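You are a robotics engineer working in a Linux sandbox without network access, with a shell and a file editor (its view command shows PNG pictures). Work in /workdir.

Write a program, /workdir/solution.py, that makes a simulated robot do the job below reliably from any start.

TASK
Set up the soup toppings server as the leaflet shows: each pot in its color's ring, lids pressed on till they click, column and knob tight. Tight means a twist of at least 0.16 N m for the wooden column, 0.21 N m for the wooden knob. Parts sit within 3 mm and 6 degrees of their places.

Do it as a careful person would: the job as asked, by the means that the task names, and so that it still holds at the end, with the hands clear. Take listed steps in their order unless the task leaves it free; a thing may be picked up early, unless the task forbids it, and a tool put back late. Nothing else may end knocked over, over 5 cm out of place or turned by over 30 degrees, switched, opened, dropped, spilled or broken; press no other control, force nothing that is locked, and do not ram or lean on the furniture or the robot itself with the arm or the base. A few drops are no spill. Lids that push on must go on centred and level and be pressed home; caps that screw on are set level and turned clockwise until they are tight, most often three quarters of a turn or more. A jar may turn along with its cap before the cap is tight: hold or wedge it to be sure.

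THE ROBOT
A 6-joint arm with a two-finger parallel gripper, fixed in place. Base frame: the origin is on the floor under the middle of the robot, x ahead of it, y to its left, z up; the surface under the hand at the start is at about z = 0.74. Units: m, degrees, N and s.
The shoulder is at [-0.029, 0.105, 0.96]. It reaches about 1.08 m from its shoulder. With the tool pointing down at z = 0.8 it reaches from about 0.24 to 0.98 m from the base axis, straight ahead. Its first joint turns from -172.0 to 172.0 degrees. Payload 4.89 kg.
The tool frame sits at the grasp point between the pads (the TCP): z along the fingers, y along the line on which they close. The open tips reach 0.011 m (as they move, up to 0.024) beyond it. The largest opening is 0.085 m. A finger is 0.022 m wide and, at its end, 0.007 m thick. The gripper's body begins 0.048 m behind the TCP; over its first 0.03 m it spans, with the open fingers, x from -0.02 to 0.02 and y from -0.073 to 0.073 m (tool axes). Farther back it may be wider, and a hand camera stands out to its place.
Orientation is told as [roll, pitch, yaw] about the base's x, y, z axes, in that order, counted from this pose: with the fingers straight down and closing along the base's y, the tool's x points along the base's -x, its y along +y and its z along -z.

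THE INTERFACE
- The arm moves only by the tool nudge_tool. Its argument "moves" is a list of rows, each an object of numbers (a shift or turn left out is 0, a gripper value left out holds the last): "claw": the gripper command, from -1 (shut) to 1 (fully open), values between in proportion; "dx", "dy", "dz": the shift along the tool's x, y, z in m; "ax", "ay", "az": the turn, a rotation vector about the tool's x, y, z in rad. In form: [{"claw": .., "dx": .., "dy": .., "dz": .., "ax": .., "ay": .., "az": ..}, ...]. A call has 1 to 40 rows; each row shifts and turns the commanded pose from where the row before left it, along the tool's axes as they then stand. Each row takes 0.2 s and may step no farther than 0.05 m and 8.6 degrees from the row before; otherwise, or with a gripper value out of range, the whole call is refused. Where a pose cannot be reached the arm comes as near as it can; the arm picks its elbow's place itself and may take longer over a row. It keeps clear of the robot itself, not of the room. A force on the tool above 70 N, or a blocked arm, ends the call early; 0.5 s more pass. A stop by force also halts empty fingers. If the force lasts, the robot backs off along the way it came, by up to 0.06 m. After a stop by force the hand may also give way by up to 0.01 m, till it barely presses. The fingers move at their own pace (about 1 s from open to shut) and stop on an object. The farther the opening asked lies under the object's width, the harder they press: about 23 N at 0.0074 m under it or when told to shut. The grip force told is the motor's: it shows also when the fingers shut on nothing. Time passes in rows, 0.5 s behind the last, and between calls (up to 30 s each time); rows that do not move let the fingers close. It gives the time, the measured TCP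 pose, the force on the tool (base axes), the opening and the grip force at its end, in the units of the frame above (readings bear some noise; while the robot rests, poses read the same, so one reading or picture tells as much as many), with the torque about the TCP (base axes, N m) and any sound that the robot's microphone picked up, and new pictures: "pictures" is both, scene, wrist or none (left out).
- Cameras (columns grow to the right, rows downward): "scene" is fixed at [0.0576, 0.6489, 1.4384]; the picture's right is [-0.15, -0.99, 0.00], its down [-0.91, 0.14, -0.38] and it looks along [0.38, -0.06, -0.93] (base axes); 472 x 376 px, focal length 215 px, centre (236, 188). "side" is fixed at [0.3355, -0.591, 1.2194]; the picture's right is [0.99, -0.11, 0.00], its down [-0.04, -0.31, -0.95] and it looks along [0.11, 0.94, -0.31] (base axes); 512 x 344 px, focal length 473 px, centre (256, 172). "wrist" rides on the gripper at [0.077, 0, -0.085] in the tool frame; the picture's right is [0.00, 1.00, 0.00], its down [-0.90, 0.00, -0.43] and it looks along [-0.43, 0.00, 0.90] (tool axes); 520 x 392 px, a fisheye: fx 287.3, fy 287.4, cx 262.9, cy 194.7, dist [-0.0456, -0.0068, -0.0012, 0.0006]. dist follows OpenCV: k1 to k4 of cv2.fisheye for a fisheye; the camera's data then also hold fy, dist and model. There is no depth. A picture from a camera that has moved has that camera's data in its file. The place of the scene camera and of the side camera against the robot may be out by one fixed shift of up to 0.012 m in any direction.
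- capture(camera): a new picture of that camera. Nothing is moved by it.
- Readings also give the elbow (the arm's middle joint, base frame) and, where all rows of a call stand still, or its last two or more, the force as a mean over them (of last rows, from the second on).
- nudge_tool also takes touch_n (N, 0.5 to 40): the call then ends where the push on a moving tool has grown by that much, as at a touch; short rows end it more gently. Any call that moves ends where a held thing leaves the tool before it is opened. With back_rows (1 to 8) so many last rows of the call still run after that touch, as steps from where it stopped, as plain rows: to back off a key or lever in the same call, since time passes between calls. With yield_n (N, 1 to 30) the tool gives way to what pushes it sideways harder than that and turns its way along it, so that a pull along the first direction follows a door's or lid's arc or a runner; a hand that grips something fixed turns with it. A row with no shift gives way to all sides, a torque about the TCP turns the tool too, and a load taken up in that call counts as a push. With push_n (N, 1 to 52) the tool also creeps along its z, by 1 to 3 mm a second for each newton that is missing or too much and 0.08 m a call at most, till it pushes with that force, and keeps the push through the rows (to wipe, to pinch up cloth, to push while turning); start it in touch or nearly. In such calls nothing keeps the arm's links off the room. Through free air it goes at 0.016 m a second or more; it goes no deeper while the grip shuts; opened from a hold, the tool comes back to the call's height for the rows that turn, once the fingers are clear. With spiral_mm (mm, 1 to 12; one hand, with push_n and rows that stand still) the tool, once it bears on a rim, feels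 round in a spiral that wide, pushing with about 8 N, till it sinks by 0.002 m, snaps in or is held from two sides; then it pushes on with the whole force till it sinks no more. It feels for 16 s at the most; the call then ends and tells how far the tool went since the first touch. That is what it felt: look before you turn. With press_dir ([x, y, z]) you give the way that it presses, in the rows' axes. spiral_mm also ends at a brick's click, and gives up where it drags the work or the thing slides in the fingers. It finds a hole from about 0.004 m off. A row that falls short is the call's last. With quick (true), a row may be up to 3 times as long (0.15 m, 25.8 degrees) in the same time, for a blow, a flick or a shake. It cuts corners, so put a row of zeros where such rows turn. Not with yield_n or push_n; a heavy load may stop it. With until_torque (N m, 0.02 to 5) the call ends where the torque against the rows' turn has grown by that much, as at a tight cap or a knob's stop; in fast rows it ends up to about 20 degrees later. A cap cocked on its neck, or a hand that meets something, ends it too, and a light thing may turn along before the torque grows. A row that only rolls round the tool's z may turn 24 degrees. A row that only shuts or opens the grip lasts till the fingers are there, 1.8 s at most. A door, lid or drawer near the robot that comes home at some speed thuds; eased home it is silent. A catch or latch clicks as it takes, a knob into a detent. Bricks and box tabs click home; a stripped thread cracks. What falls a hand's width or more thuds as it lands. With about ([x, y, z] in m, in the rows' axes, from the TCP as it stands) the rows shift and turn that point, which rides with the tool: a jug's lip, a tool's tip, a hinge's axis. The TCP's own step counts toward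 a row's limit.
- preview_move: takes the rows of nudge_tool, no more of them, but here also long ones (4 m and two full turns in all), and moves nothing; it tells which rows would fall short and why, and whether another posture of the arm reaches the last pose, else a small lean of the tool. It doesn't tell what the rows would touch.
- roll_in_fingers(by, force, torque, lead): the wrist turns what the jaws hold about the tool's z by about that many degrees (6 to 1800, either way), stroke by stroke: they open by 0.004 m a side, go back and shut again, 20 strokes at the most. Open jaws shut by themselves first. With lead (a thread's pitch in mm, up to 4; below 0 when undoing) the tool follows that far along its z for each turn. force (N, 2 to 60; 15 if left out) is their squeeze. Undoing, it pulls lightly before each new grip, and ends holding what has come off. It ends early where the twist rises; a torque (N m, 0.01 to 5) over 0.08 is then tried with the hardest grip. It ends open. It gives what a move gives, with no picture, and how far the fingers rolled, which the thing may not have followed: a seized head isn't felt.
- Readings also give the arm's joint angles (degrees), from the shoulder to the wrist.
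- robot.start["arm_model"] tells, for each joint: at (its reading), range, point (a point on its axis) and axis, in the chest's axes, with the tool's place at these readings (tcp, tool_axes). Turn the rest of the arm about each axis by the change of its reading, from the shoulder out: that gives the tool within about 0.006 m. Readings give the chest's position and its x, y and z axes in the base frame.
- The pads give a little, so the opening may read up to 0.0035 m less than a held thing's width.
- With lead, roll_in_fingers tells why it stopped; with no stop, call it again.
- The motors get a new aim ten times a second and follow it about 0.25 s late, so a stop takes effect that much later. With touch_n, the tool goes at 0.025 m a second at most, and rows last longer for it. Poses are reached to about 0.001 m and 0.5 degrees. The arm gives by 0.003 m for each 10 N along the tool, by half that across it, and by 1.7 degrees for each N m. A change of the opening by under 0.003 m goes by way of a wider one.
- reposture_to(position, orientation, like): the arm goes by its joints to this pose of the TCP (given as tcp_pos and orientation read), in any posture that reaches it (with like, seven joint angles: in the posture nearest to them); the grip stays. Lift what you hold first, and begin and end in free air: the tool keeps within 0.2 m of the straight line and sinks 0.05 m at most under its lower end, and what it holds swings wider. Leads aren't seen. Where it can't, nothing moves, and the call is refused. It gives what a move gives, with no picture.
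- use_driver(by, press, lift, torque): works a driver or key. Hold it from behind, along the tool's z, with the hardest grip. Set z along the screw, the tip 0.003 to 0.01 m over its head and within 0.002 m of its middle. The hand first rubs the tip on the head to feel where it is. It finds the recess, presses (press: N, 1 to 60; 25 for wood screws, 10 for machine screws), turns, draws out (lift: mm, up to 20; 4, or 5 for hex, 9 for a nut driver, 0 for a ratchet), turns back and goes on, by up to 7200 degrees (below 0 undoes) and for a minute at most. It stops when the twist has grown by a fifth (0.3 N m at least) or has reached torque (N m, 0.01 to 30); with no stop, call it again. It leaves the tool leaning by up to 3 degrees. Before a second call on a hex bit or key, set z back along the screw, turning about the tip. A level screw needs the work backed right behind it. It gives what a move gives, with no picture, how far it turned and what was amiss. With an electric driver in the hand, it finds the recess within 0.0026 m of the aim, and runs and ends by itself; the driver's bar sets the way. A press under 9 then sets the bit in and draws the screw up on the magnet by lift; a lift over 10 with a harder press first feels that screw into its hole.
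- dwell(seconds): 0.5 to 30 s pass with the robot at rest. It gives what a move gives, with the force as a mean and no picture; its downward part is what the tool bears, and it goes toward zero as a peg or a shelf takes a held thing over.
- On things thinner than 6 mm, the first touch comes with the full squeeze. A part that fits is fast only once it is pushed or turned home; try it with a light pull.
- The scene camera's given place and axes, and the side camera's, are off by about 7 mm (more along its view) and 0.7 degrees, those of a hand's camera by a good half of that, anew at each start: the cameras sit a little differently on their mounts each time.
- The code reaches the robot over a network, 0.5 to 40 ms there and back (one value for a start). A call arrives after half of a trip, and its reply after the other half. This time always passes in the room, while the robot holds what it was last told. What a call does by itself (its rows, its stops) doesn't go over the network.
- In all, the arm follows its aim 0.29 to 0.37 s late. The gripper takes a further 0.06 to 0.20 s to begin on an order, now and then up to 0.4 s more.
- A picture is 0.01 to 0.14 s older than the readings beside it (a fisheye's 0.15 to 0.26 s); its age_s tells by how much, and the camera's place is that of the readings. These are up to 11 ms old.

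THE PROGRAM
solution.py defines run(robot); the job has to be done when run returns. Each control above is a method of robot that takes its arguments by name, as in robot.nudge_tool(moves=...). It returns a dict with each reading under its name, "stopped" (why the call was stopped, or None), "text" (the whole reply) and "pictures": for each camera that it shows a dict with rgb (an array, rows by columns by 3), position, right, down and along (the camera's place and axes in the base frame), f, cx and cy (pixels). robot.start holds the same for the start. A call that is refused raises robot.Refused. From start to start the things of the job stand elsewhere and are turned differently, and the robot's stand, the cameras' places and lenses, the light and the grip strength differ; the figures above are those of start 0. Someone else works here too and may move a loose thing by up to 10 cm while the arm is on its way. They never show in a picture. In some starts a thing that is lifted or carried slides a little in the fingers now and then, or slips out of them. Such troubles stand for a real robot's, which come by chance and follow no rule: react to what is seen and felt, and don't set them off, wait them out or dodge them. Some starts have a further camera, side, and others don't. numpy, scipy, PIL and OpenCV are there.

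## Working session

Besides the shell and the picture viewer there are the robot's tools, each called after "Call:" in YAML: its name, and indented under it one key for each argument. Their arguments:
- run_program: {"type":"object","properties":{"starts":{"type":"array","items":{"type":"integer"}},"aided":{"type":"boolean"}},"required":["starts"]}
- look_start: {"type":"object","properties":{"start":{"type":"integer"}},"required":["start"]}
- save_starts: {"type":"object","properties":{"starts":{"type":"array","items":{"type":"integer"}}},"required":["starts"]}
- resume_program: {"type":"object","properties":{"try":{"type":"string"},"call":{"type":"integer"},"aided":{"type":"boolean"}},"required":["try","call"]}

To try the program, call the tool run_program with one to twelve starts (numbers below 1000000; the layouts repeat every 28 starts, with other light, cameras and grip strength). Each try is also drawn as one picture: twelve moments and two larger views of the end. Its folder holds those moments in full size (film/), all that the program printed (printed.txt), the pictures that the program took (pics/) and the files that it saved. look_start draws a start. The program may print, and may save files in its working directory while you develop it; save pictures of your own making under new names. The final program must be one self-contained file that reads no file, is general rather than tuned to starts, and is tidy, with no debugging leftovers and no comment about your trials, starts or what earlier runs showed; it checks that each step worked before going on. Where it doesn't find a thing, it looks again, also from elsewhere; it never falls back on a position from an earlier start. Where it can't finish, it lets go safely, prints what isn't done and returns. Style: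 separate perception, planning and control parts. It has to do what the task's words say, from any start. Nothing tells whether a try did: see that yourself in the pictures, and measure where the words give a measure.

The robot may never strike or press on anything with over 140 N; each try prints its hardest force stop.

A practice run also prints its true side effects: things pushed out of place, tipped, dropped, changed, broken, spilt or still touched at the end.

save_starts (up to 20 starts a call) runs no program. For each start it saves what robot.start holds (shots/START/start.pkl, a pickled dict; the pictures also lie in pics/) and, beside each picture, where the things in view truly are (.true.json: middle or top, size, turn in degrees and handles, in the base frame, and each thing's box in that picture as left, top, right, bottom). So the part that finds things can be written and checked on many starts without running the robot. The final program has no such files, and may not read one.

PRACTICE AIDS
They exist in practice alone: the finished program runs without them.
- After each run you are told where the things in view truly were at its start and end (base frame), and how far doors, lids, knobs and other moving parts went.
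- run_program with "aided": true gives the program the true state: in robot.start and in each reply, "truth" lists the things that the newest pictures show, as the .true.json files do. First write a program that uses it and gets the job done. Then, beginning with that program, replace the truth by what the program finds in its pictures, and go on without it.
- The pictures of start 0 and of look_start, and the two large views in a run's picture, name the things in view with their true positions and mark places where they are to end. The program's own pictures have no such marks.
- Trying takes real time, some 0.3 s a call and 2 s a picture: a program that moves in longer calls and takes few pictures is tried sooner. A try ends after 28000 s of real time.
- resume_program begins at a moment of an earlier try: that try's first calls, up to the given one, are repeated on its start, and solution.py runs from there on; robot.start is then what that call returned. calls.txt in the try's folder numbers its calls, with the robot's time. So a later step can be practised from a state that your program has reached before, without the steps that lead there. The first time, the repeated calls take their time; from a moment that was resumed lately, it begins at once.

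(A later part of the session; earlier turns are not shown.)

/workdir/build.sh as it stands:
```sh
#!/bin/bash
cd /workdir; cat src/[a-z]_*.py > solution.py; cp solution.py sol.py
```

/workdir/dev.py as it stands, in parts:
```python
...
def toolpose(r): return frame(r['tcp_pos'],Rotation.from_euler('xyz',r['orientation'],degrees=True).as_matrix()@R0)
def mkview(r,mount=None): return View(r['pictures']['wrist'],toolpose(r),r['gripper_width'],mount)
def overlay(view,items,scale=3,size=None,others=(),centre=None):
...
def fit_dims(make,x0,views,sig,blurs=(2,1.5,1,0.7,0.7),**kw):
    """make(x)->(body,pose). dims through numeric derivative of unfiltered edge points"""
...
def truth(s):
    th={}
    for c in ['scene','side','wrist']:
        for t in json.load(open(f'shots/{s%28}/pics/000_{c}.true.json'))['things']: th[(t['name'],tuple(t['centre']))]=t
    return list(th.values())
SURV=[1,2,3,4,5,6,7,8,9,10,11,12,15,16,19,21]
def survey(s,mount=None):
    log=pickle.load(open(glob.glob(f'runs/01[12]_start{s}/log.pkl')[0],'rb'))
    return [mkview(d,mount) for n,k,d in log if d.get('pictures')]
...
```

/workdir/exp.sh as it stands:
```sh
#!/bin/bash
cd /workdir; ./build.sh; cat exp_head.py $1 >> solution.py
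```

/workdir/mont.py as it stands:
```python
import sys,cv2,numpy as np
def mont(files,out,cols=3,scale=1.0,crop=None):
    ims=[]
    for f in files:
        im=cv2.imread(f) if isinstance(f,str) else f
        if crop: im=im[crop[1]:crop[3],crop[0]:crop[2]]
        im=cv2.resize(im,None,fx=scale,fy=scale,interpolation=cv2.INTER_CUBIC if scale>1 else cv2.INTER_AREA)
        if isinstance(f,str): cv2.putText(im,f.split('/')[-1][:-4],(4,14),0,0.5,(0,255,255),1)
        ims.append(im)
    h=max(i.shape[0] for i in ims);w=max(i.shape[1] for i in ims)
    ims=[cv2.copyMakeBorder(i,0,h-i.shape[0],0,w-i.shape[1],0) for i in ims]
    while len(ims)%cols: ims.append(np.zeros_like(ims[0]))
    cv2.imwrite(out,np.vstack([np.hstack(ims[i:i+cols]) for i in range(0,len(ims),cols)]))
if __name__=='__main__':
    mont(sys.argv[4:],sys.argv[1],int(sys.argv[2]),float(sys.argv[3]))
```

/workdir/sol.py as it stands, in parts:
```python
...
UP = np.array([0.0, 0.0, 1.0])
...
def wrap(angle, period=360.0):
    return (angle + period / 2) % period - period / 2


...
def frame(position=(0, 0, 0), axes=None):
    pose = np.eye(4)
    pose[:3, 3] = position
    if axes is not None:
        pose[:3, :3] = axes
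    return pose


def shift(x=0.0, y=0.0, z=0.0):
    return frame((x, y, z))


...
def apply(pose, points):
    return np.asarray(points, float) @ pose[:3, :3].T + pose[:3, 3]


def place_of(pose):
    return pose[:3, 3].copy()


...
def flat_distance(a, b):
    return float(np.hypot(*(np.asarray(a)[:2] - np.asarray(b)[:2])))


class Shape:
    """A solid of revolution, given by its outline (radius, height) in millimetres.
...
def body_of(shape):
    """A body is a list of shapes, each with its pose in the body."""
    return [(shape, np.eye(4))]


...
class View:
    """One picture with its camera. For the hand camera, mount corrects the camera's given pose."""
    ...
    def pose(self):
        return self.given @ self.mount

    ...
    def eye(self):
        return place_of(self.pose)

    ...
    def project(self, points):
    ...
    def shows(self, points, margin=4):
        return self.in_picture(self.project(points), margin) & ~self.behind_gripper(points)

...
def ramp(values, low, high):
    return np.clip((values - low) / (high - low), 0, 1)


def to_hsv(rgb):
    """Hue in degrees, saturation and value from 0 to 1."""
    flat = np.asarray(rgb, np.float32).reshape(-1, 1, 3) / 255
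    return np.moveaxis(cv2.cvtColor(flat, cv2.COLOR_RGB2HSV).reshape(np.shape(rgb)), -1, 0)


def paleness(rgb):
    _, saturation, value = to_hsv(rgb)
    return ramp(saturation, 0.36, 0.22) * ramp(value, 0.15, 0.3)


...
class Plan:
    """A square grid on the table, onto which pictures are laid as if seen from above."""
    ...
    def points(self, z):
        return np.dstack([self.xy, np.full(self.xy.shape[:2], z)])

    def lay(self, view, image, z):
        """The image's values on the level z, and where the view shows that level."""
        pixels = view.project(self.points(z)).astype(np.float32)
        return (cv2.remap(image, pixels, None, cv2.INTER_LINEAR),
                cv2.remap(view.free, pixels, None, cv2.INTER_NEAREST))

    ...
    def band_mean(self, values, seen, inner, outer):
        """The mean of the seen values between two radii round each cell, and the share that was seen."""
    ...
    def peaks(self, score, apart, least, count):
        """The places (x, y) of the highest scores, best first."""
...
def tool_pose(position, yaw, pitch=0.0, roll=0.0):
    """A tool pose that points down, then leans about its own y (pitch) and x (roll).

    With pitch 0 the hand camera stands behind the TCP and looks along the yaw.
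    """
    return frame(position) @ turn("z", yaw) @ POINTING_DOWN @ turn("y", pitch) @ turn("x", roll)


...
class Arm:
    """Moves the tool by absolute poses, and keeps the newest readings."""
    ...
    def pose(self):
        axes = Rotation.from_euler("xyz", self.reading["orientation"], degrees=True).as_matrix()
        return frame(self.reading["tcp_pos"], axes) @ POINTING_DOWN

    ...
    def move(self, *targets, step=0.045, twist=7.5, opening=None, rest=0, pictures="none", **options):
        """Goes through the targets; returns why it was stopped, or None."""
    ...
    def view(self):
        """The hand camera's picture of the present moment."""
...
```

View /workdir/v/a.png

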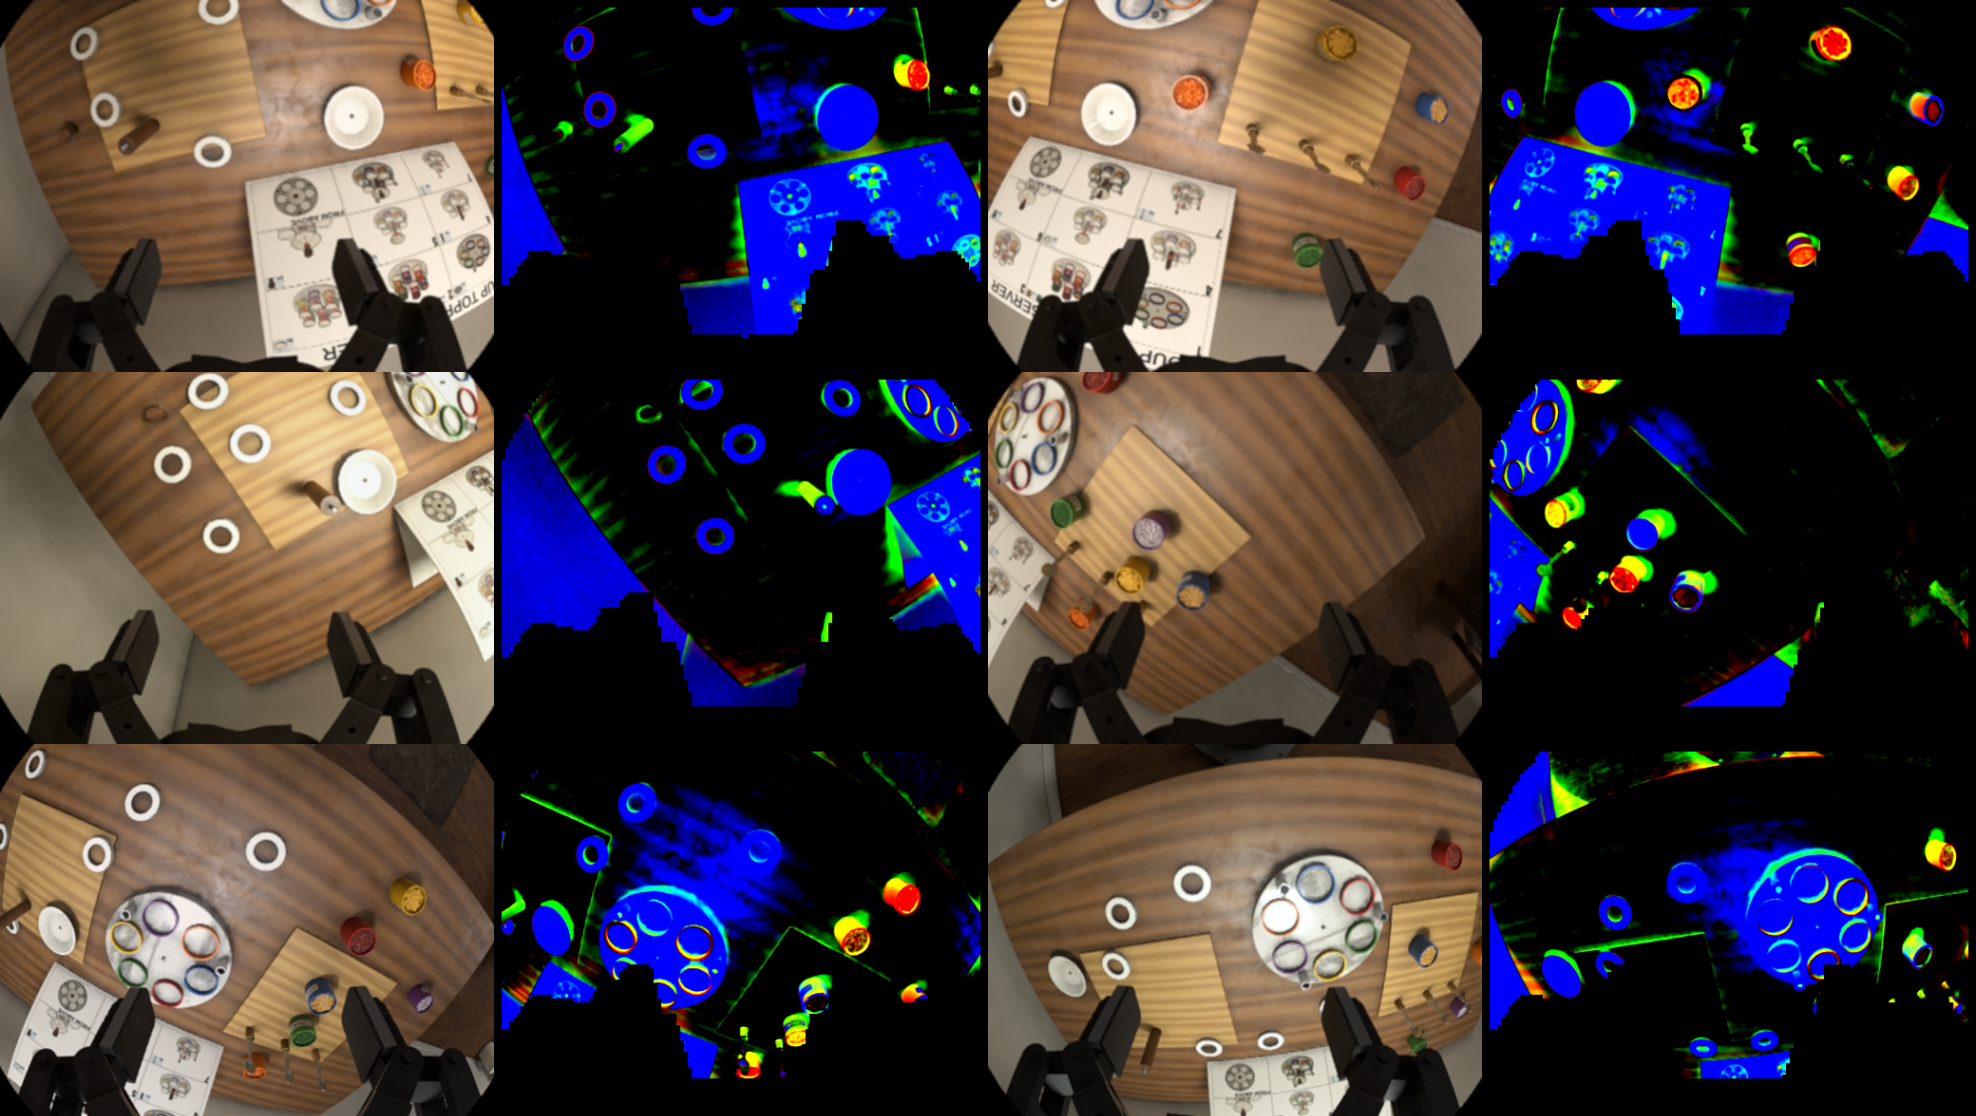

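```bash
cd /workdir; cat > det.py <<'E'
from dev import *
import time
CAL=pickle.load(open('calib.pkl','rb'))
def logs(view): return np.log(view.image+8)
def vividness(view):
    l=logs(view); c=l-l.mean(2,keepdims=True)
    h,s,v=to_hsv(view.image)
    wood=(h>10)&(h<45)&(s>.3)&(s<.75)&(v>.2)&(view.free>0)
    ref=np.median(c[wood],axis=0)
    return (ramp(np.linalg.norm(c-ref,axis=2),.12,.35)*(1-paleness(view.image)*ramp(v,.45,.65)*ramp(np.abs(wrap(h-280)),60,90))).astype(np.float32)
def whiteness(view): return logs(view)[...,2].copy()
def darkness(view): return -logs(view).mean(2)
def circle_votes(plan,view,radius,z):
    im,seen=plan.lay(view,logs(view),z)
    gx,gy=cv2.Sobel(im,-1,1,0,scale=1/8),cv2.Sobel(im,-1,0,1,scale=1/8)
    a,b,t=(gx*gx-gy*gy).sum(2),(2*gx*gy).sum(2),(gx*gx+gy*gy).sum(2)
    n=seen/(t+0.06**2)
    size=int(radius/plan.cell)+3
    y,x=np.mgrid[-size:size+1,-size:size+1]*plan.cell
    k=np.exp(-.5*((np.hypot(x,y)-radius)/(0.6*plan.cell))**2);k/=k.sum();an=2*np.arctan2(y,x)
    f=lambda i,k:cv2.filter2D(i.astype(np.float32),-1,k.astype(np.float32),borderType=cv2.BORDER_CONSTANT)
    return f(a*n,k*np.cos(an))+f(b*n,k*np.sin(an)),f(seen,k)
def weight(plan,view,z):
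    d=plan.points(z)-view.eye
    return (d[...,2]**2/(d**2).sum(2))**2
def votes(plan,views,radius,z):
    tot=w=0
    for v in views:
        a,s=circle_votes(plan,v,radius,z);ww=weight(plan,v,z)
        tot=tot+a*ww;w=w+s*ww
    return tot/(w+.15)
def contrast(plan,views,feature,bands,foot):
    ims=[feature(v) for v in views];out=[]
    for h,inner,outer,others in bands:
        tot=w=0
        for v,im in zip(views,ims):
            val,seen=plan.lay(v,im,foot+h)
            a,s=plan.band_mean(val,seen,inner,outer)
            c=np.min([a-plan.band_mean(val,seen,*o)[0] for o in others],axis=0)
            ww=weight(plan,v,foot+h)*ramp(s,.6,1)
            tot=tot+np.clip(c,-.5,1)*ww;w=w+ww
        out.append(tot/(w+.15))
    return np.mean(out,axis=0)
KINDS={
'pot':(vividness,[(.015,0,.022,[(.035,.05)]),(.045,0,.024,[(.03,.045)])],(.025,.0475),6),
'lid':(whiteness,[(.011,.019,.027,[(0,.013),(.034,.042)])],(.029,.011),6),
'dish':(whiteness,[(.02,.0,.045,[(.056,.07)])],(.05,.022),1),
'column':(darkness,[(h,0,.010,[(.018,.032)]) for h in (.015,.04,.065,.09)],(.012,.105),1),
'knob':(darkness,[(.01,0,.009,[(.018,.03)]),(.03,0,.013,[(.02,.032)])],(.014,.036),1),
'spoon':(darkness,[(.012,0,.007,[(.012,.022)]),(.02,0,.007,[(.012,.022)])],(.008,.024),3)}
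if __name__=='__main__':
  for s in SURV:
    if s==15: continue
    S,m=CAL[s];V=survey(s,m)[:8];plan=Plan(place_of(S),.7,.0025);T=truth(s);t0=time.time()
    for name,(feat,bands,(r,h),n) in KINDS.items():
        c=contrast(plan,V,feat,bands,.744)
        e=np.maximum(votes(plan,V,r,.74+h),votes(plan,V,r,.748+h))
        c=cv2.dilate(c.astype(np.float32),np.ones((3,3)))
        sc=np.sqrt(np.maximum(c,0)*np.maximum(e,0))*(np.linalg.norm(plan.xy-place_of(S)[:2],axis=2)>.12)
        line=f'{s} {name}:'
        for xy in plan.peaks(sc,.04,.02,n+3):
            i=np.argmin(np.linalg.norm(plan.xy-xy,axis=2))
            t=min(T,key=lambda t:flat_distance(t['centre'],xy));d=flat_distance(t['centre'],xy)
            tag=t['name'].split()[-1] if d<.03 else '?'
            line+=f" {'+' if tag==name else tag}{c.flat[i]*100:.0f}/{e.flat[i]*100:.0f}"
        print(line)
    print(round(time.time()-t0),flush=True)
    if s>=5: break
E
python3 - < det.py
```

```text
1 pot: +80/77 +78/73 +74/62 +61/67 +53/69 +35/68 ?44/29 ?30/24 lid16/38
1 lid: +87/86 +83/89 +82/85 ?84/83 +69/84 +59/84 ?14/12 ?11/14 dish5/27
1 dish: +75/86 ?30/23 lid29/22 lid25/23
1 column: ?66/43 ?64/43 ?43/30 ?32/33
1 knob: lid52/55 ?74/29 lid52/37 lid45/40
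1 spoon: ?55/40 ?81/25 +58/33 +60/31 lid53/34 +66/27
40
2 pot: +81/73 +79/73 +65/68 +56/68 +47/75 +35/75 ?46/30 ?25/24 ?28/17
2 lid: +91/86 +87/87 +84/81 +82/74 +67/85 ?66/82 ?10/14 spoon7/22 ?14/10
2 dish: +79/89 ?29/24 lid24/26 ?24/23
2 column: ?59/52 ?62/47 ?36/27 ?38/25
2 knob: ?80/39 lid46/55 lid63/33 lid44/44
2 spoon: lid90/25 +55/34 ?83/22 +62/28 ?48/36 ?47/36
40
3 pot: +78/62 +61/64 +61/63 +44/64 +50/54 +26/64 ?48/27 ?48/15 ?27/26
3 lid: +88/87 ?87/87 +82/88 +80/85 +72/87 +61/72 pot9/23 ?14/12 ?13/11
3 dish: +75/87 lid32/22 ?29/22 lid21/29
3 column: ?69/41 ?61/45 ?37/27 lid21/43
3 knob: ?50/58 lid46/48 ?80/26 lid37/44
3 spoon: lid60/39 +60/32 ?51/33 +50/31 ?81/19 lid49/31
37
4 pot: +77/72 +73/73 +72/71 +62/68 +32/74 +31/67 ?17/43 ?18/37 ?29/22
4 lid: +92/86 +90/86 +90/86 +81/87 ?85/82 +72/85 pot7/48 ?14/12 ?15/9
4 dish: +68/84 ?32/23 ?30/23 ?28/21
4 column: ?62/50 ?40/47 lid31/48 spoon33/34
4 knob: lid60/58 lid62/43 ?57/39 ?57/37
4 spoon: lid71/31 ?76/26 +57/34 lid59/32 ?60/28 ?43/38
36
5 pot: +65/75 +70/69 +60/73 +61/71 +60/64 +34/68 ?53/19 ?27/32 ?26/29
5 lid: +91/88 ?85/88 +88/85 +78/87 +65/87 +63/87 pot10/28 ?7/23 ?12/12
5 dish: +70/85 pot27/26 lid26/27 ?29/23
5 column: ?75/36 ?58/43 ?35/28 ?17/43
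5 knob: lid54/51 lid44/48 ?55/35 lid40/49
5 spoon: +66/33 lid69/30 +55/37 +55/36 lid53/36 ?36/44
34
```

```bash
cd /workdir; cat > e7.py <<'E'
QUIET=True
def experiment(r):
    a=Arm(r)
    a.move(tool_pose([.45,.1,1.1],0))
    for yaw,op in ((-6,.085),(84,.085),(84,.058),(84,.025),(84,.008),(-6,.008),(-96,.008)):
        a.move(tool_pose([.42,-.12,1.02],yaw),opening=op,rest=6)
        r.capture(camera='side')
E
./exp.sh e7.py
```

```text
(no output)
```

Call:
run_program:
  starts: [0]

```text
start 0: the program ran to its end; ended at 26 s after 15 calls; force stops 0; side effects: none; picture: runs/013_start0/film.png
truly, at the start (base frame, m): marble server middle [0.419, 0.557, 0.765], turned 41.0 degrees; cheese pot middle [0.172, 0.669, 0.772], turned 142.0 degrees; chives pot middle [0.105, 0.827, 0.77], turned 116.0 degrees; bacon pot middle [0.272, 0.447, 0.764], turned 160.0 degrees; croutons pot middle [0.012, 0.594, 0.764], turned 95.0 degrees; carrot pot middle [0.237, 0.988, 0.764], turned 36.0 degrees; onion pot middle [0.079, 0.538, 0.764], turned -89.0 degrees; topping spoon middle [0.219, 0.863, 0.806], turned -45.0 degrees; topping spoon middle [0.279, 0.803, 0.806], turned -45.0 degrees; topping spoon middle [0.339, 0.743, 0.806], turned -45.0 degrees; cracker dish middle [0.652, 0.441, 0.759], turned 150.0 degrees; pot lid middle [0.378, 0.265, 0.746], turned 154.0 degrees; pot lid middle [0.352, 0.376, 0.746], turned -63.0 degrees; pot lid middle [0.561, 0.219, 0.754], turned -119.0 degrees; pot lid middle [0.522, 0.356, 0.754], turned 50.0 degrees; pot lid middle [0.792, 0.363, 0.751], turned 43.0 degrees
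truly, at the end (base frame, m): marble server middle [0.419, 0.557, 0.765], turned 41.0 degrees; cheese pot middle [0.172, 0.669, 0.772], turned 142.0 degrees; chives pot middle [0.105, 0.827, 0.77], turned 116.0 degrees; bacon pot middle [0.272, 0.447, 0.764], turned 160.0 degrees; croutons pot middle [0.012, 0.594, 0.764], turned 95.0 degrees; carrot pot middle [0.237, 0.988, 0.764], turned 36.0 degrees; onion pot middle [0.079, 0.538, 0.764], turned -89.0 degrees; topping spoon middle [0.219, 0.863, 0.806], turned -45.0 degrees; topping spoon middle [0.279, 0.803, 0.806], turned -45.0 degrees; topping spoon middle [0.339, 0.743, 0.806], turned -45.0 degrees; cracker dish middle [0.652, 0.441, 0.759], turned 150.0 degrees; pot lid middle [0.378, 0.265, 0.746], turned 154.0 degrees; pot lid middle [0.352, 0.376, 0.746], turned -63.0 degrees; pot lid middle [0.561, 0.219, 0.754], turned -119.0 degrees; pot lid middle [0.522, 0.356, 0.754], turned 50.0 degrees; pot lid middle [0.792, 0.363, 0.751], turned 43.0 degrees
```

```bash
cd /workdir; cat > hand.py <<'E'
from dev import *
log=pickle.load(open('runs/013_start0/log.pkl','rb'))
ims=[]
for i in range(1,len(log),2):
    r=log[i][2];T=toolpose(r);v=View(log[i+1][2]['pictures']['side'])
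    sc=3
    im=cv2.resize(np.clip((v.rgb[:,:,::-1]/255.)**.55*255,0,255).astype(np.uint8),None,fx=sc,fy=sc,interpolation=cv2.INTER_CUBIC)
    P=lambda p:tuple(np.round((v.project(apply(T,np.array(p,float)))+.5)*sc-.5).astype(int))
    k=0 if abs(T[:3,0]@v.pose[:3,0])>.7 else 1
    e=np.eye(3)[k]
    for z in np.arange(-.2,.041,.02): cv2.line(im,P(-.12*e+z*UP),P(.12*e+z*UP),(0,255,255) if abs(z)<1e-6 else (255,255,0),1)
    for x in np.arange(-.12,.121,.02): cv2.line(im,P(x*e-.2*UP),P(x*e+.04*UP),(0,255,255) if abs(x)<1e-6 else (255,255,0),1)
    c=P([0,0,-.06]);im=cv2.warpAffine(im,np.float32([[1,0,350-c[0]],[0,1,380-c[1]]]),(700,700))
    ims.append(im)
mont([ims[j] for j in (0,1,2,3,4,5)],'v/a.png',3,.95)
E
python3 - < hand.py
```

```text
(no output)
```

View /workdir/v/a.png

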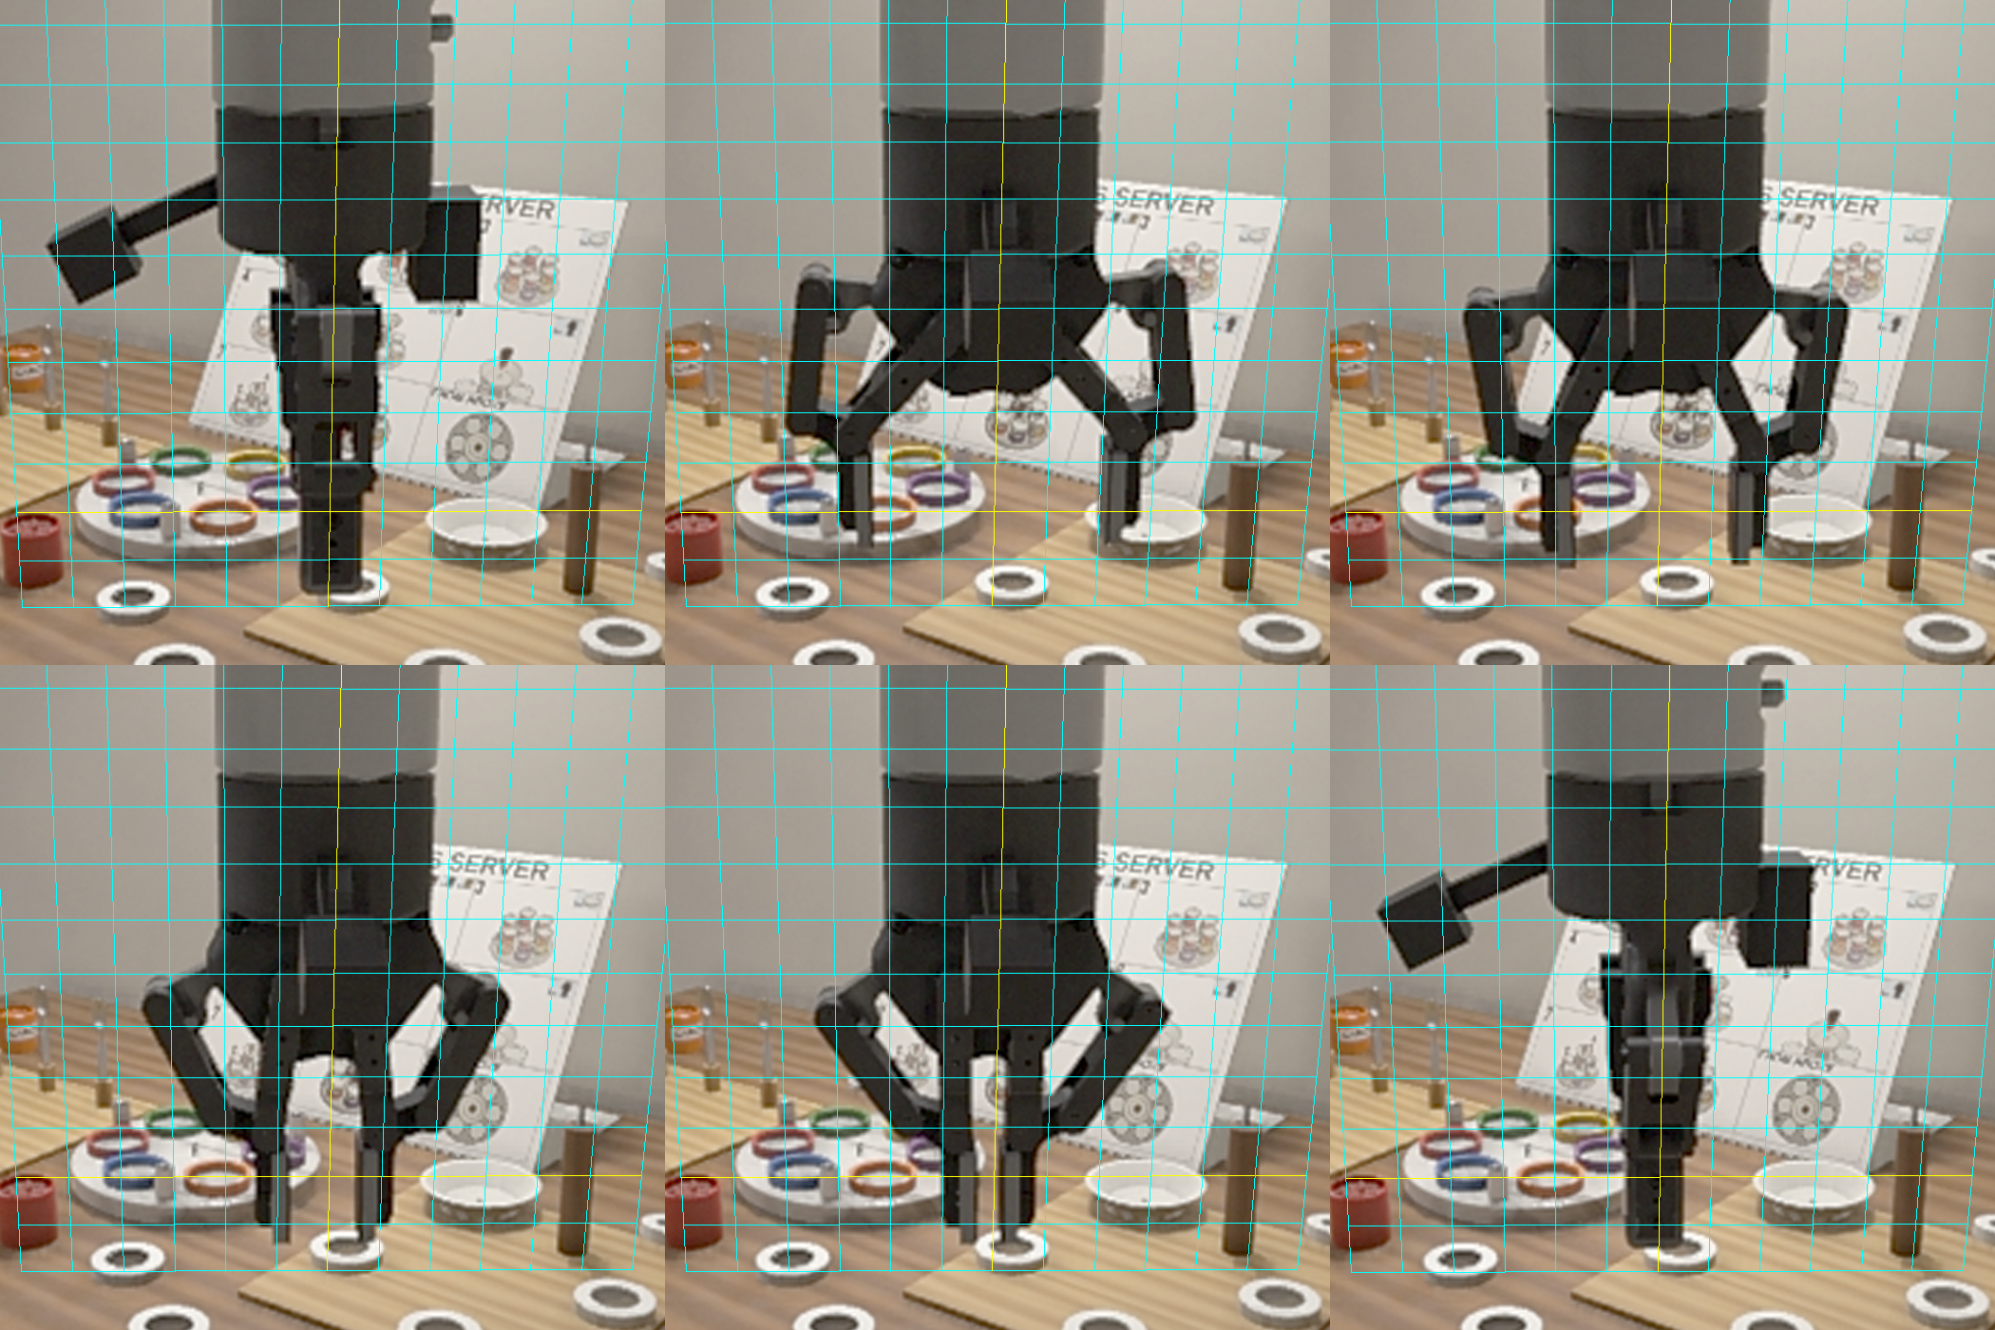

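```bash
cd /workdir
python3 - <<'E'
from dev import *
log=pickle.load(open('runs/005_start0/log.pkl','rb'))
print([n for n,r in log])
m=frame([.0029,.0008,-.0025],Rotation.from_rotvec(np.radians([-.35,.12,-.25])).as_matrix())
ims=[]
HOLD=Shape([(5,0),(8,0),(8,20),(5,20)],rims=[1,2]);HANDLE=Shape([(0,0),(4.5,0),(4.5,67),(0,67)],rims=[1])
for n,r in log:
    if n=='spoon':
        v=mkview(r,m)
        ims.append(overlay(v,[(body_of(HOLD)+body_of(HANDLE),shift(.279,.803,.748))],3,600,centre=[.279,.803,.81]))
log=pickle.load(open('runs/010_start0/log.pkl','rb'))
for n,k,r in log[-7:]:
    if r.get('pictures') and 'wrist' in r['pictures']: ims.append(cv2.resize(r['pictures']['wrist']['rgb'][40:340,110:410,::-1],(600,600),interpolation=cv2.INTER_CUBIC))
mont(ims[:6],'v/a.png',3,1)
E
```

```text
['server', 'server', 'server', 'server', 'server', 'server', 'server', 'server', 'server', 'server', 'server', 'server', 'lid', 'lid', 'lid', 'pot', 'pot', 'pot', 'dish', 'dish', 'dish', 'column', 'column', 'column', 'knob', 'knob', 'knob', 'spoon', 'spoon', 'spoon', 'claw', 'claw', 'claw', 'claw', 'claw', 'claw', 'claw', 'claw', 'claw', 'claw', 'claw']
```

View /workdir/v/a.png

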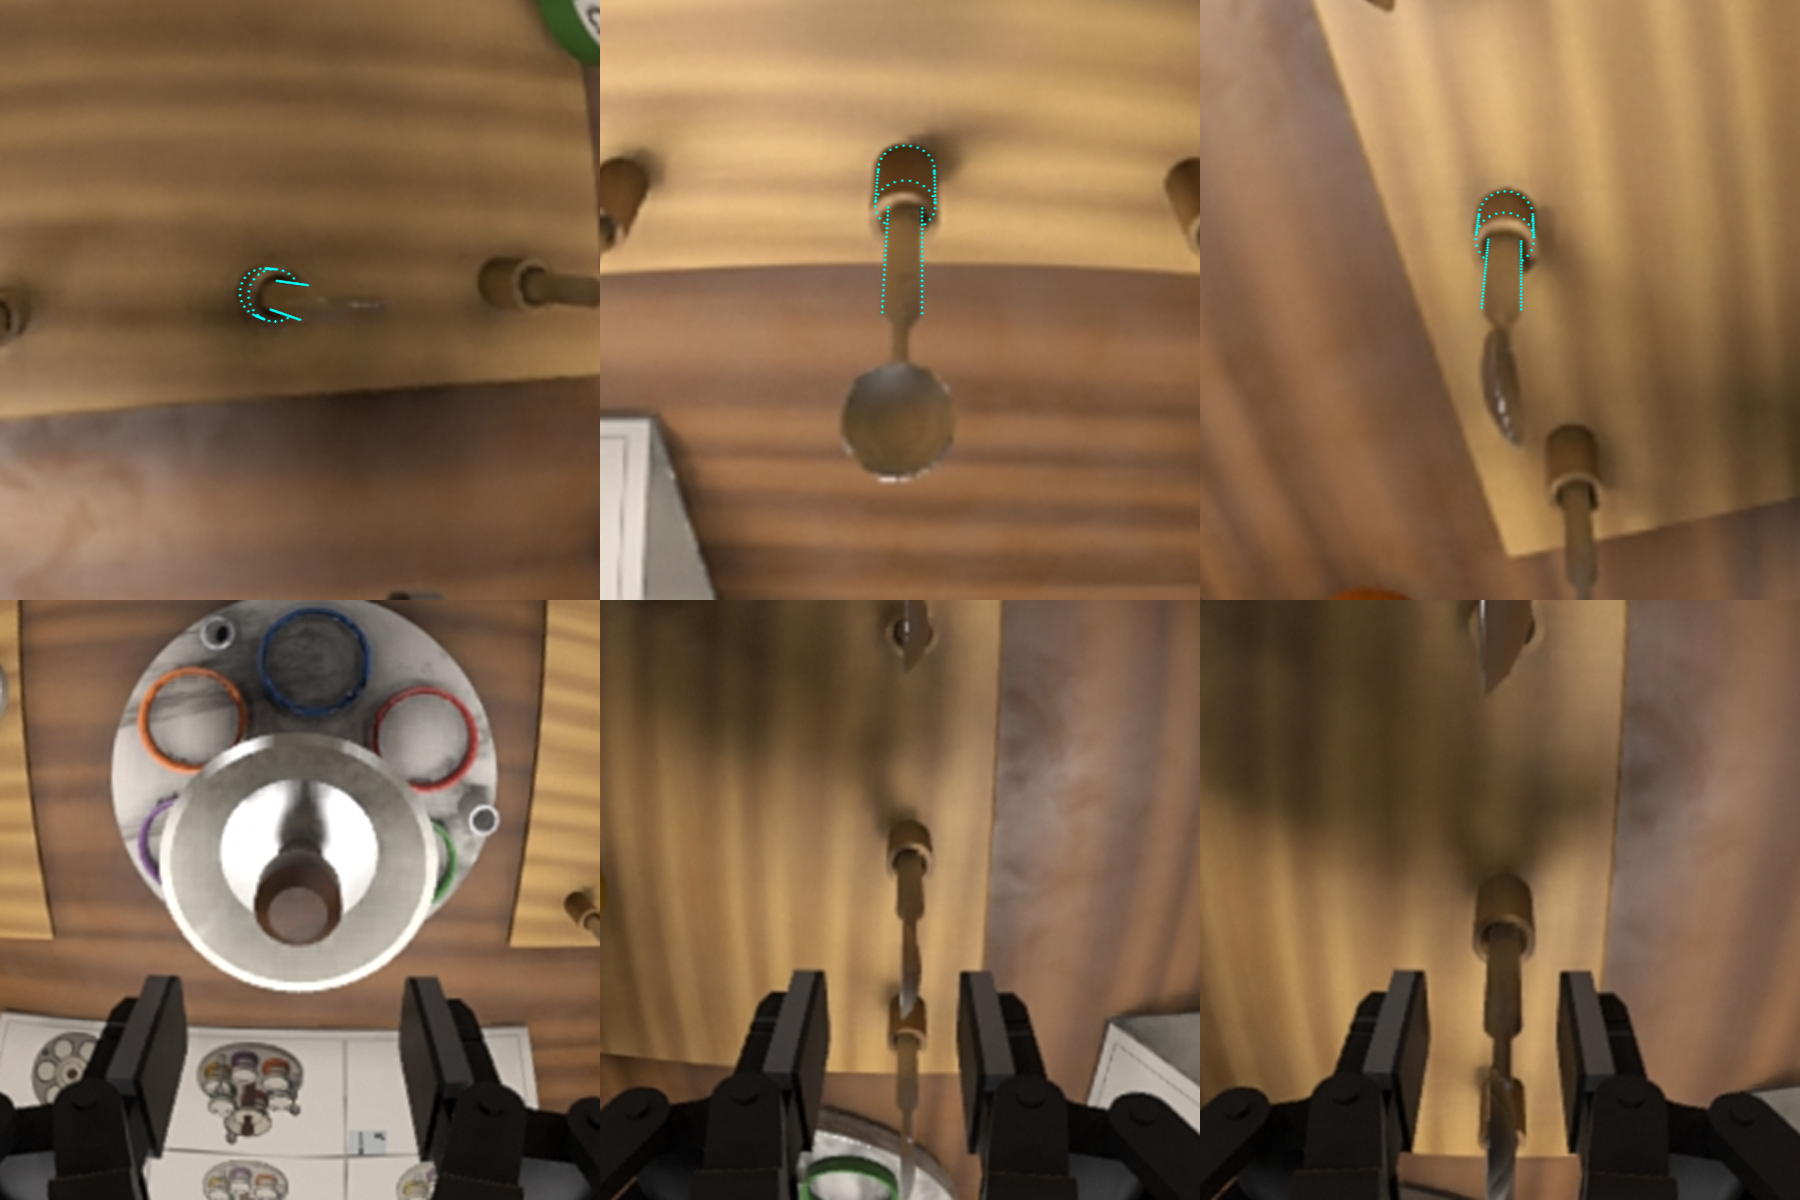

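```bash
cd /workdir; python3 - <<'E'
from dev import *
log=pickle.load(open('runs/005_start0/log.pkl','rb'))
m=frame([.0029,.0008,-.0025],Rotation.from_rotvec(np.radians([-.35,.12,-.25])).as_matrix())
V=[mkview(r,m) for n,r in log if n=='spoon']
log=pickle.load(open('runs/010_start0/log.pkl','rb'))
W=[mkview(r,m) for n,k,r in log[-7:] if r.get('pictures') and 'wrist' in r['pictures']]
V+=W[1:3]
def make(x):
    return body_of(Shape([(x[2],0),(x[0],0),(x[0],x[1]),(x[2],x[1])],rims=[1,2,3]))+body_of(Shape([(0,0),(x[3],0),(x[3],x[4]),(0,x[4])],rims=[2])),shift(.279+x[5]/1e3,.803+x[6]/1e3,.748)
x,s=fit_dims(make,[8.5,24,6.2,4.5,67,0,0],V,[1,3,1,1,3,1,1]);print(x,s)
ims=[overlay(v,[make(x)],3,500,centre=[.279,.803,.80]) for v in V[1:]]
# pots
log=pickle.load(open('runs/006_start0/log.pkl','rb'))
P=[(r,mkview(r,m)) for n,k,r in log if r.get('pictures') and 'wrist' in r['pictures']]
print([(r['tcp_pos'],r['gripper_width']) for r,v in P])
ims+=[cv2.resize(v.rgb[30:330,110:410,::-1],(500,500),interpolation=cv2.INTER_CUBIC) for r,v in P[:8]]
mont(ims,'v/a.png',4,1)
E
```

```text
[ 8.8913 27.8262  6.3466  4.2829 65.8758  0.201  -0.0246] [0.0698 0.34   0.1365 0.0677 0.5898 0.0715 0.0743]Traceback (most recent call last):
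  File "<stdin>", line 14, in <module>
  File "/workdir/dev.py", line 6, in mkview
    def mkview(r,mount=None): return View(r['pictures']['wrist'],toolpose(r),r['gripper_width'],mount)
                                                                 ~~~~~~~~^^^
  File "/workdir/dev.py", line 5, in toolpose
    def toolpose(r): return frame(r['tcp_pos'],Rotation.from_euler('xyz',r['orientation'],degrees=True).as_matrix()@R0)
                                  ~^^^^^^^^^^^
KeyError: 'tcp_pos'
```

View /workdir/v/a.png

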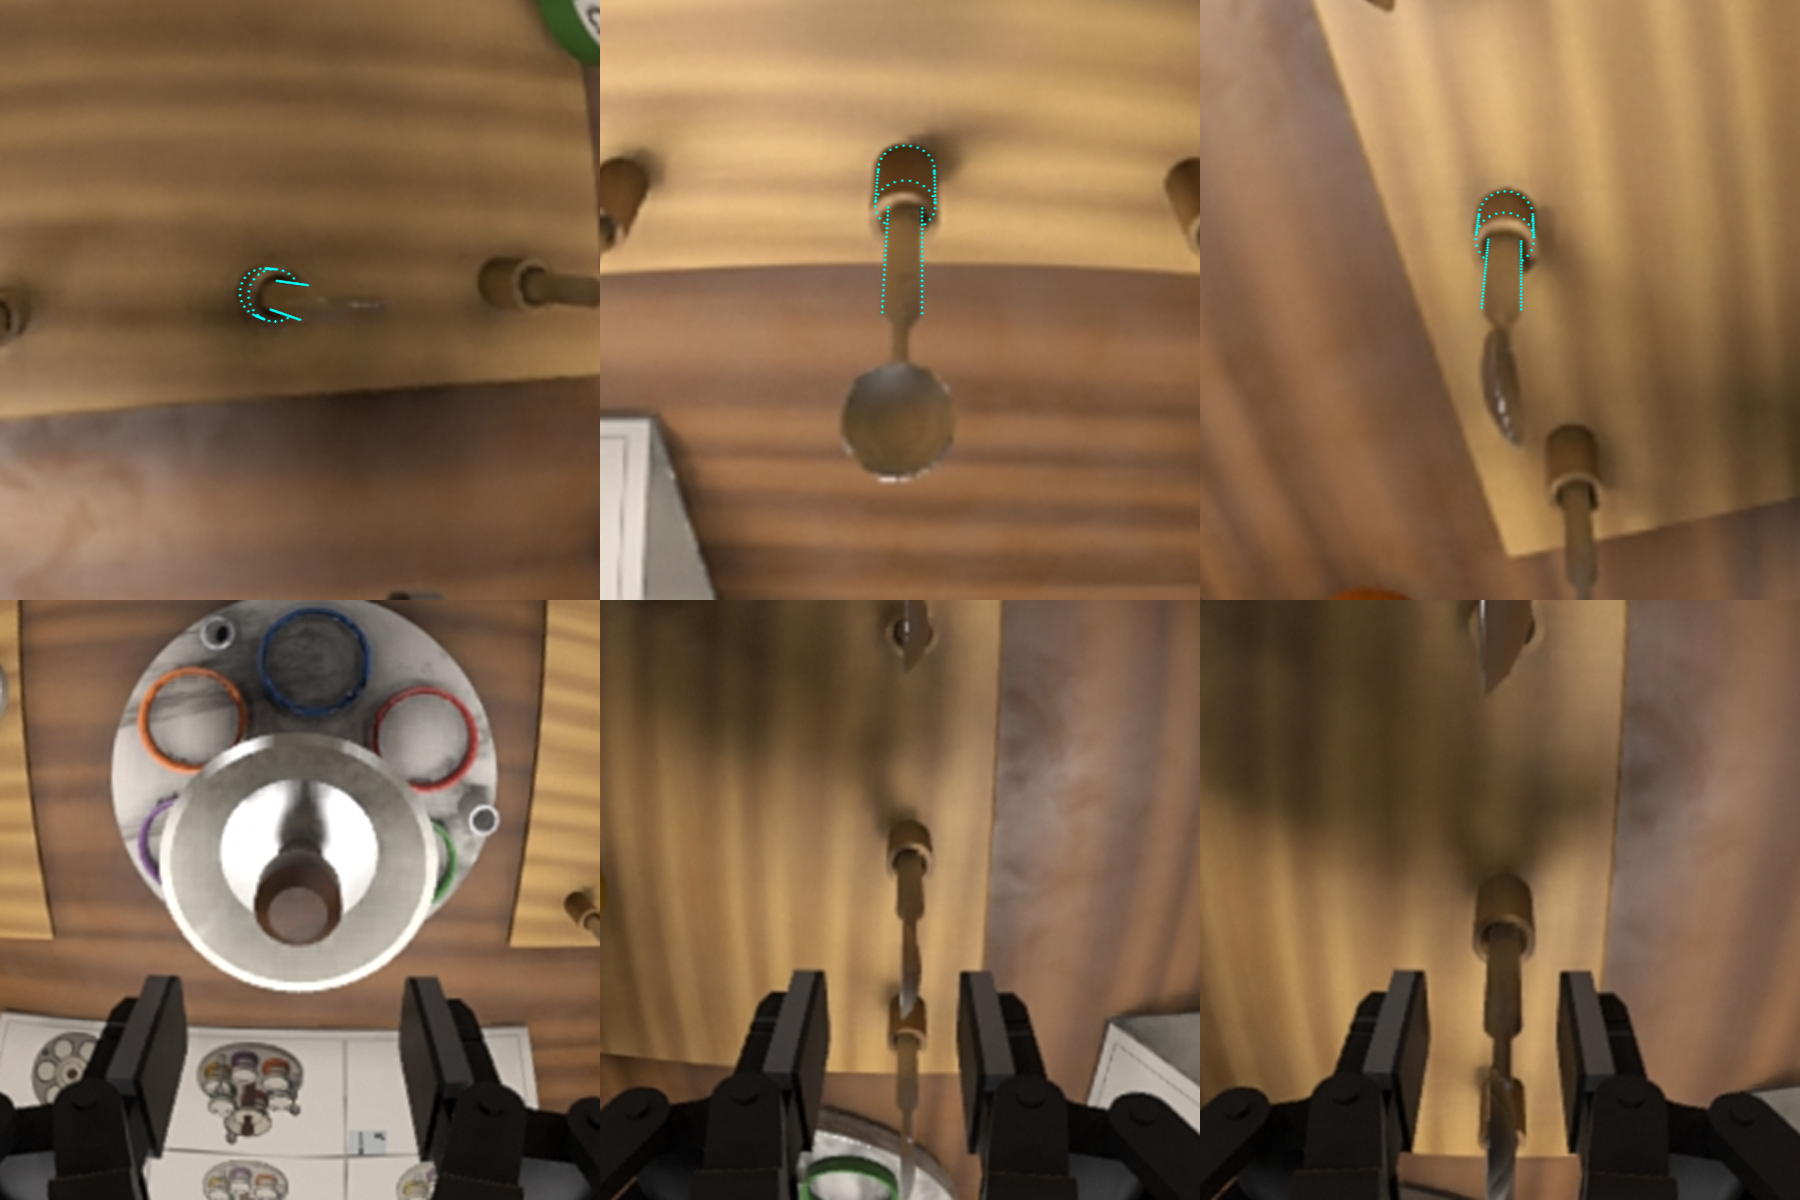

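```bash
cd /workdir; python3 - <<'E'
from dev import *
m=frame([.0029,.0008,-.0025],Rotation.from_rotvec(np.radians([-.35,.12,-.25])).as_matrix())
log=pickle.load(open('runs/006_start0/log.pkl','rb'))
P=[(r,mkview(r,m)) for n,k,r in log if r.get('pictures') and 'wrist' in r['pictures'] and 'tcp_pos' in r]
print([(r['tcp_pos'],r['gripper_width']) for r,v in P])
ims=[cv2.resize(v.rgb[30:330,110:410,::-1],(450,450),interpolation=cv2.INTER_CUBIC) for r,v in P[:12]]
mont(ims,'v/a.png',4,1)
CAL=pickle.load(open('calib.pkl','rb'))
for s in (1,2,6):
  V=survey(s,CAL[s][1])
  for t in truth(s):
    if t['name'].endswith('pot') and t['tilt']==0:
        z=t['foot_top_z'][0]
        vs=[v for v in V if np.linalg.norm(v.eye-t['centre'])<.42 and v.shows(np.array(t['centre']))]
        if len(vs)<3: continue
        def make(x): return body_of(Shape([(0,0),(x[3],0),(x[0],x[1]),(x[2],x[1]),(x[2],42),(0,42)],rims=[1,2,3])),shift(t['centre'][0]+x[4]/1e3,t['centre'][1]+x[5]/1e3,z)
        x,sg=fit_dims(make,[25,47.5,22.5,25,0,0],vs,[1,2,1,1,1,1]);print(s,t['name'],len(vs),x.round(1))
E
```

```text
[([0.1719, 0.6709, 0.7968], 0.0746), ([0.172, 0.6709, 0.7971], 0.0496), ([0.1744, 0.6684, 0.8602], 0.0496), ([0.4774, 0.6047, 0.8228], 0.0496), ([0.4759, 0.6045, 0.811], 0.0496), ([0.4751, 0.6037, 0.8695], 0.0657), ([0.3515, 0.3737, 0.7615], 0.0755), ([0.3515, 0.3738, 0.7616], 0.0565), ([0.3514, 0.3732, 0.8615], 0.0565), ([0.4748, 0.6032, 0.8354], 0.0565), ([0.474, 0.6041, 0.8242], 0.0565), ([0.4748, 0.6061, 0.8699], 0.07)]
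1 chives pot 3 [22.7 47.2 22.5 24.9 -0.6  0. ]
1 bacon pot 4 [22.3 47.6 22.2 24.6  0.1 -0.2]
2 carrot pot 3 [24.  43.8 23.9 24.7 -0.5 -1. ]
2 onion pot 5 [24.4 45.9 24.1 25.4 -1.3  0.3]
6 cheese pot 6 [22.3 47.4 22.3 24.9 -0.1  0. ]
6 chives pot 3 [24.  45.1 23.7 24.6 -0.2 -0.8]
6 croutons pot 4 [24.5 45.3 24.3 24.4 -0.7 -0. ]
```

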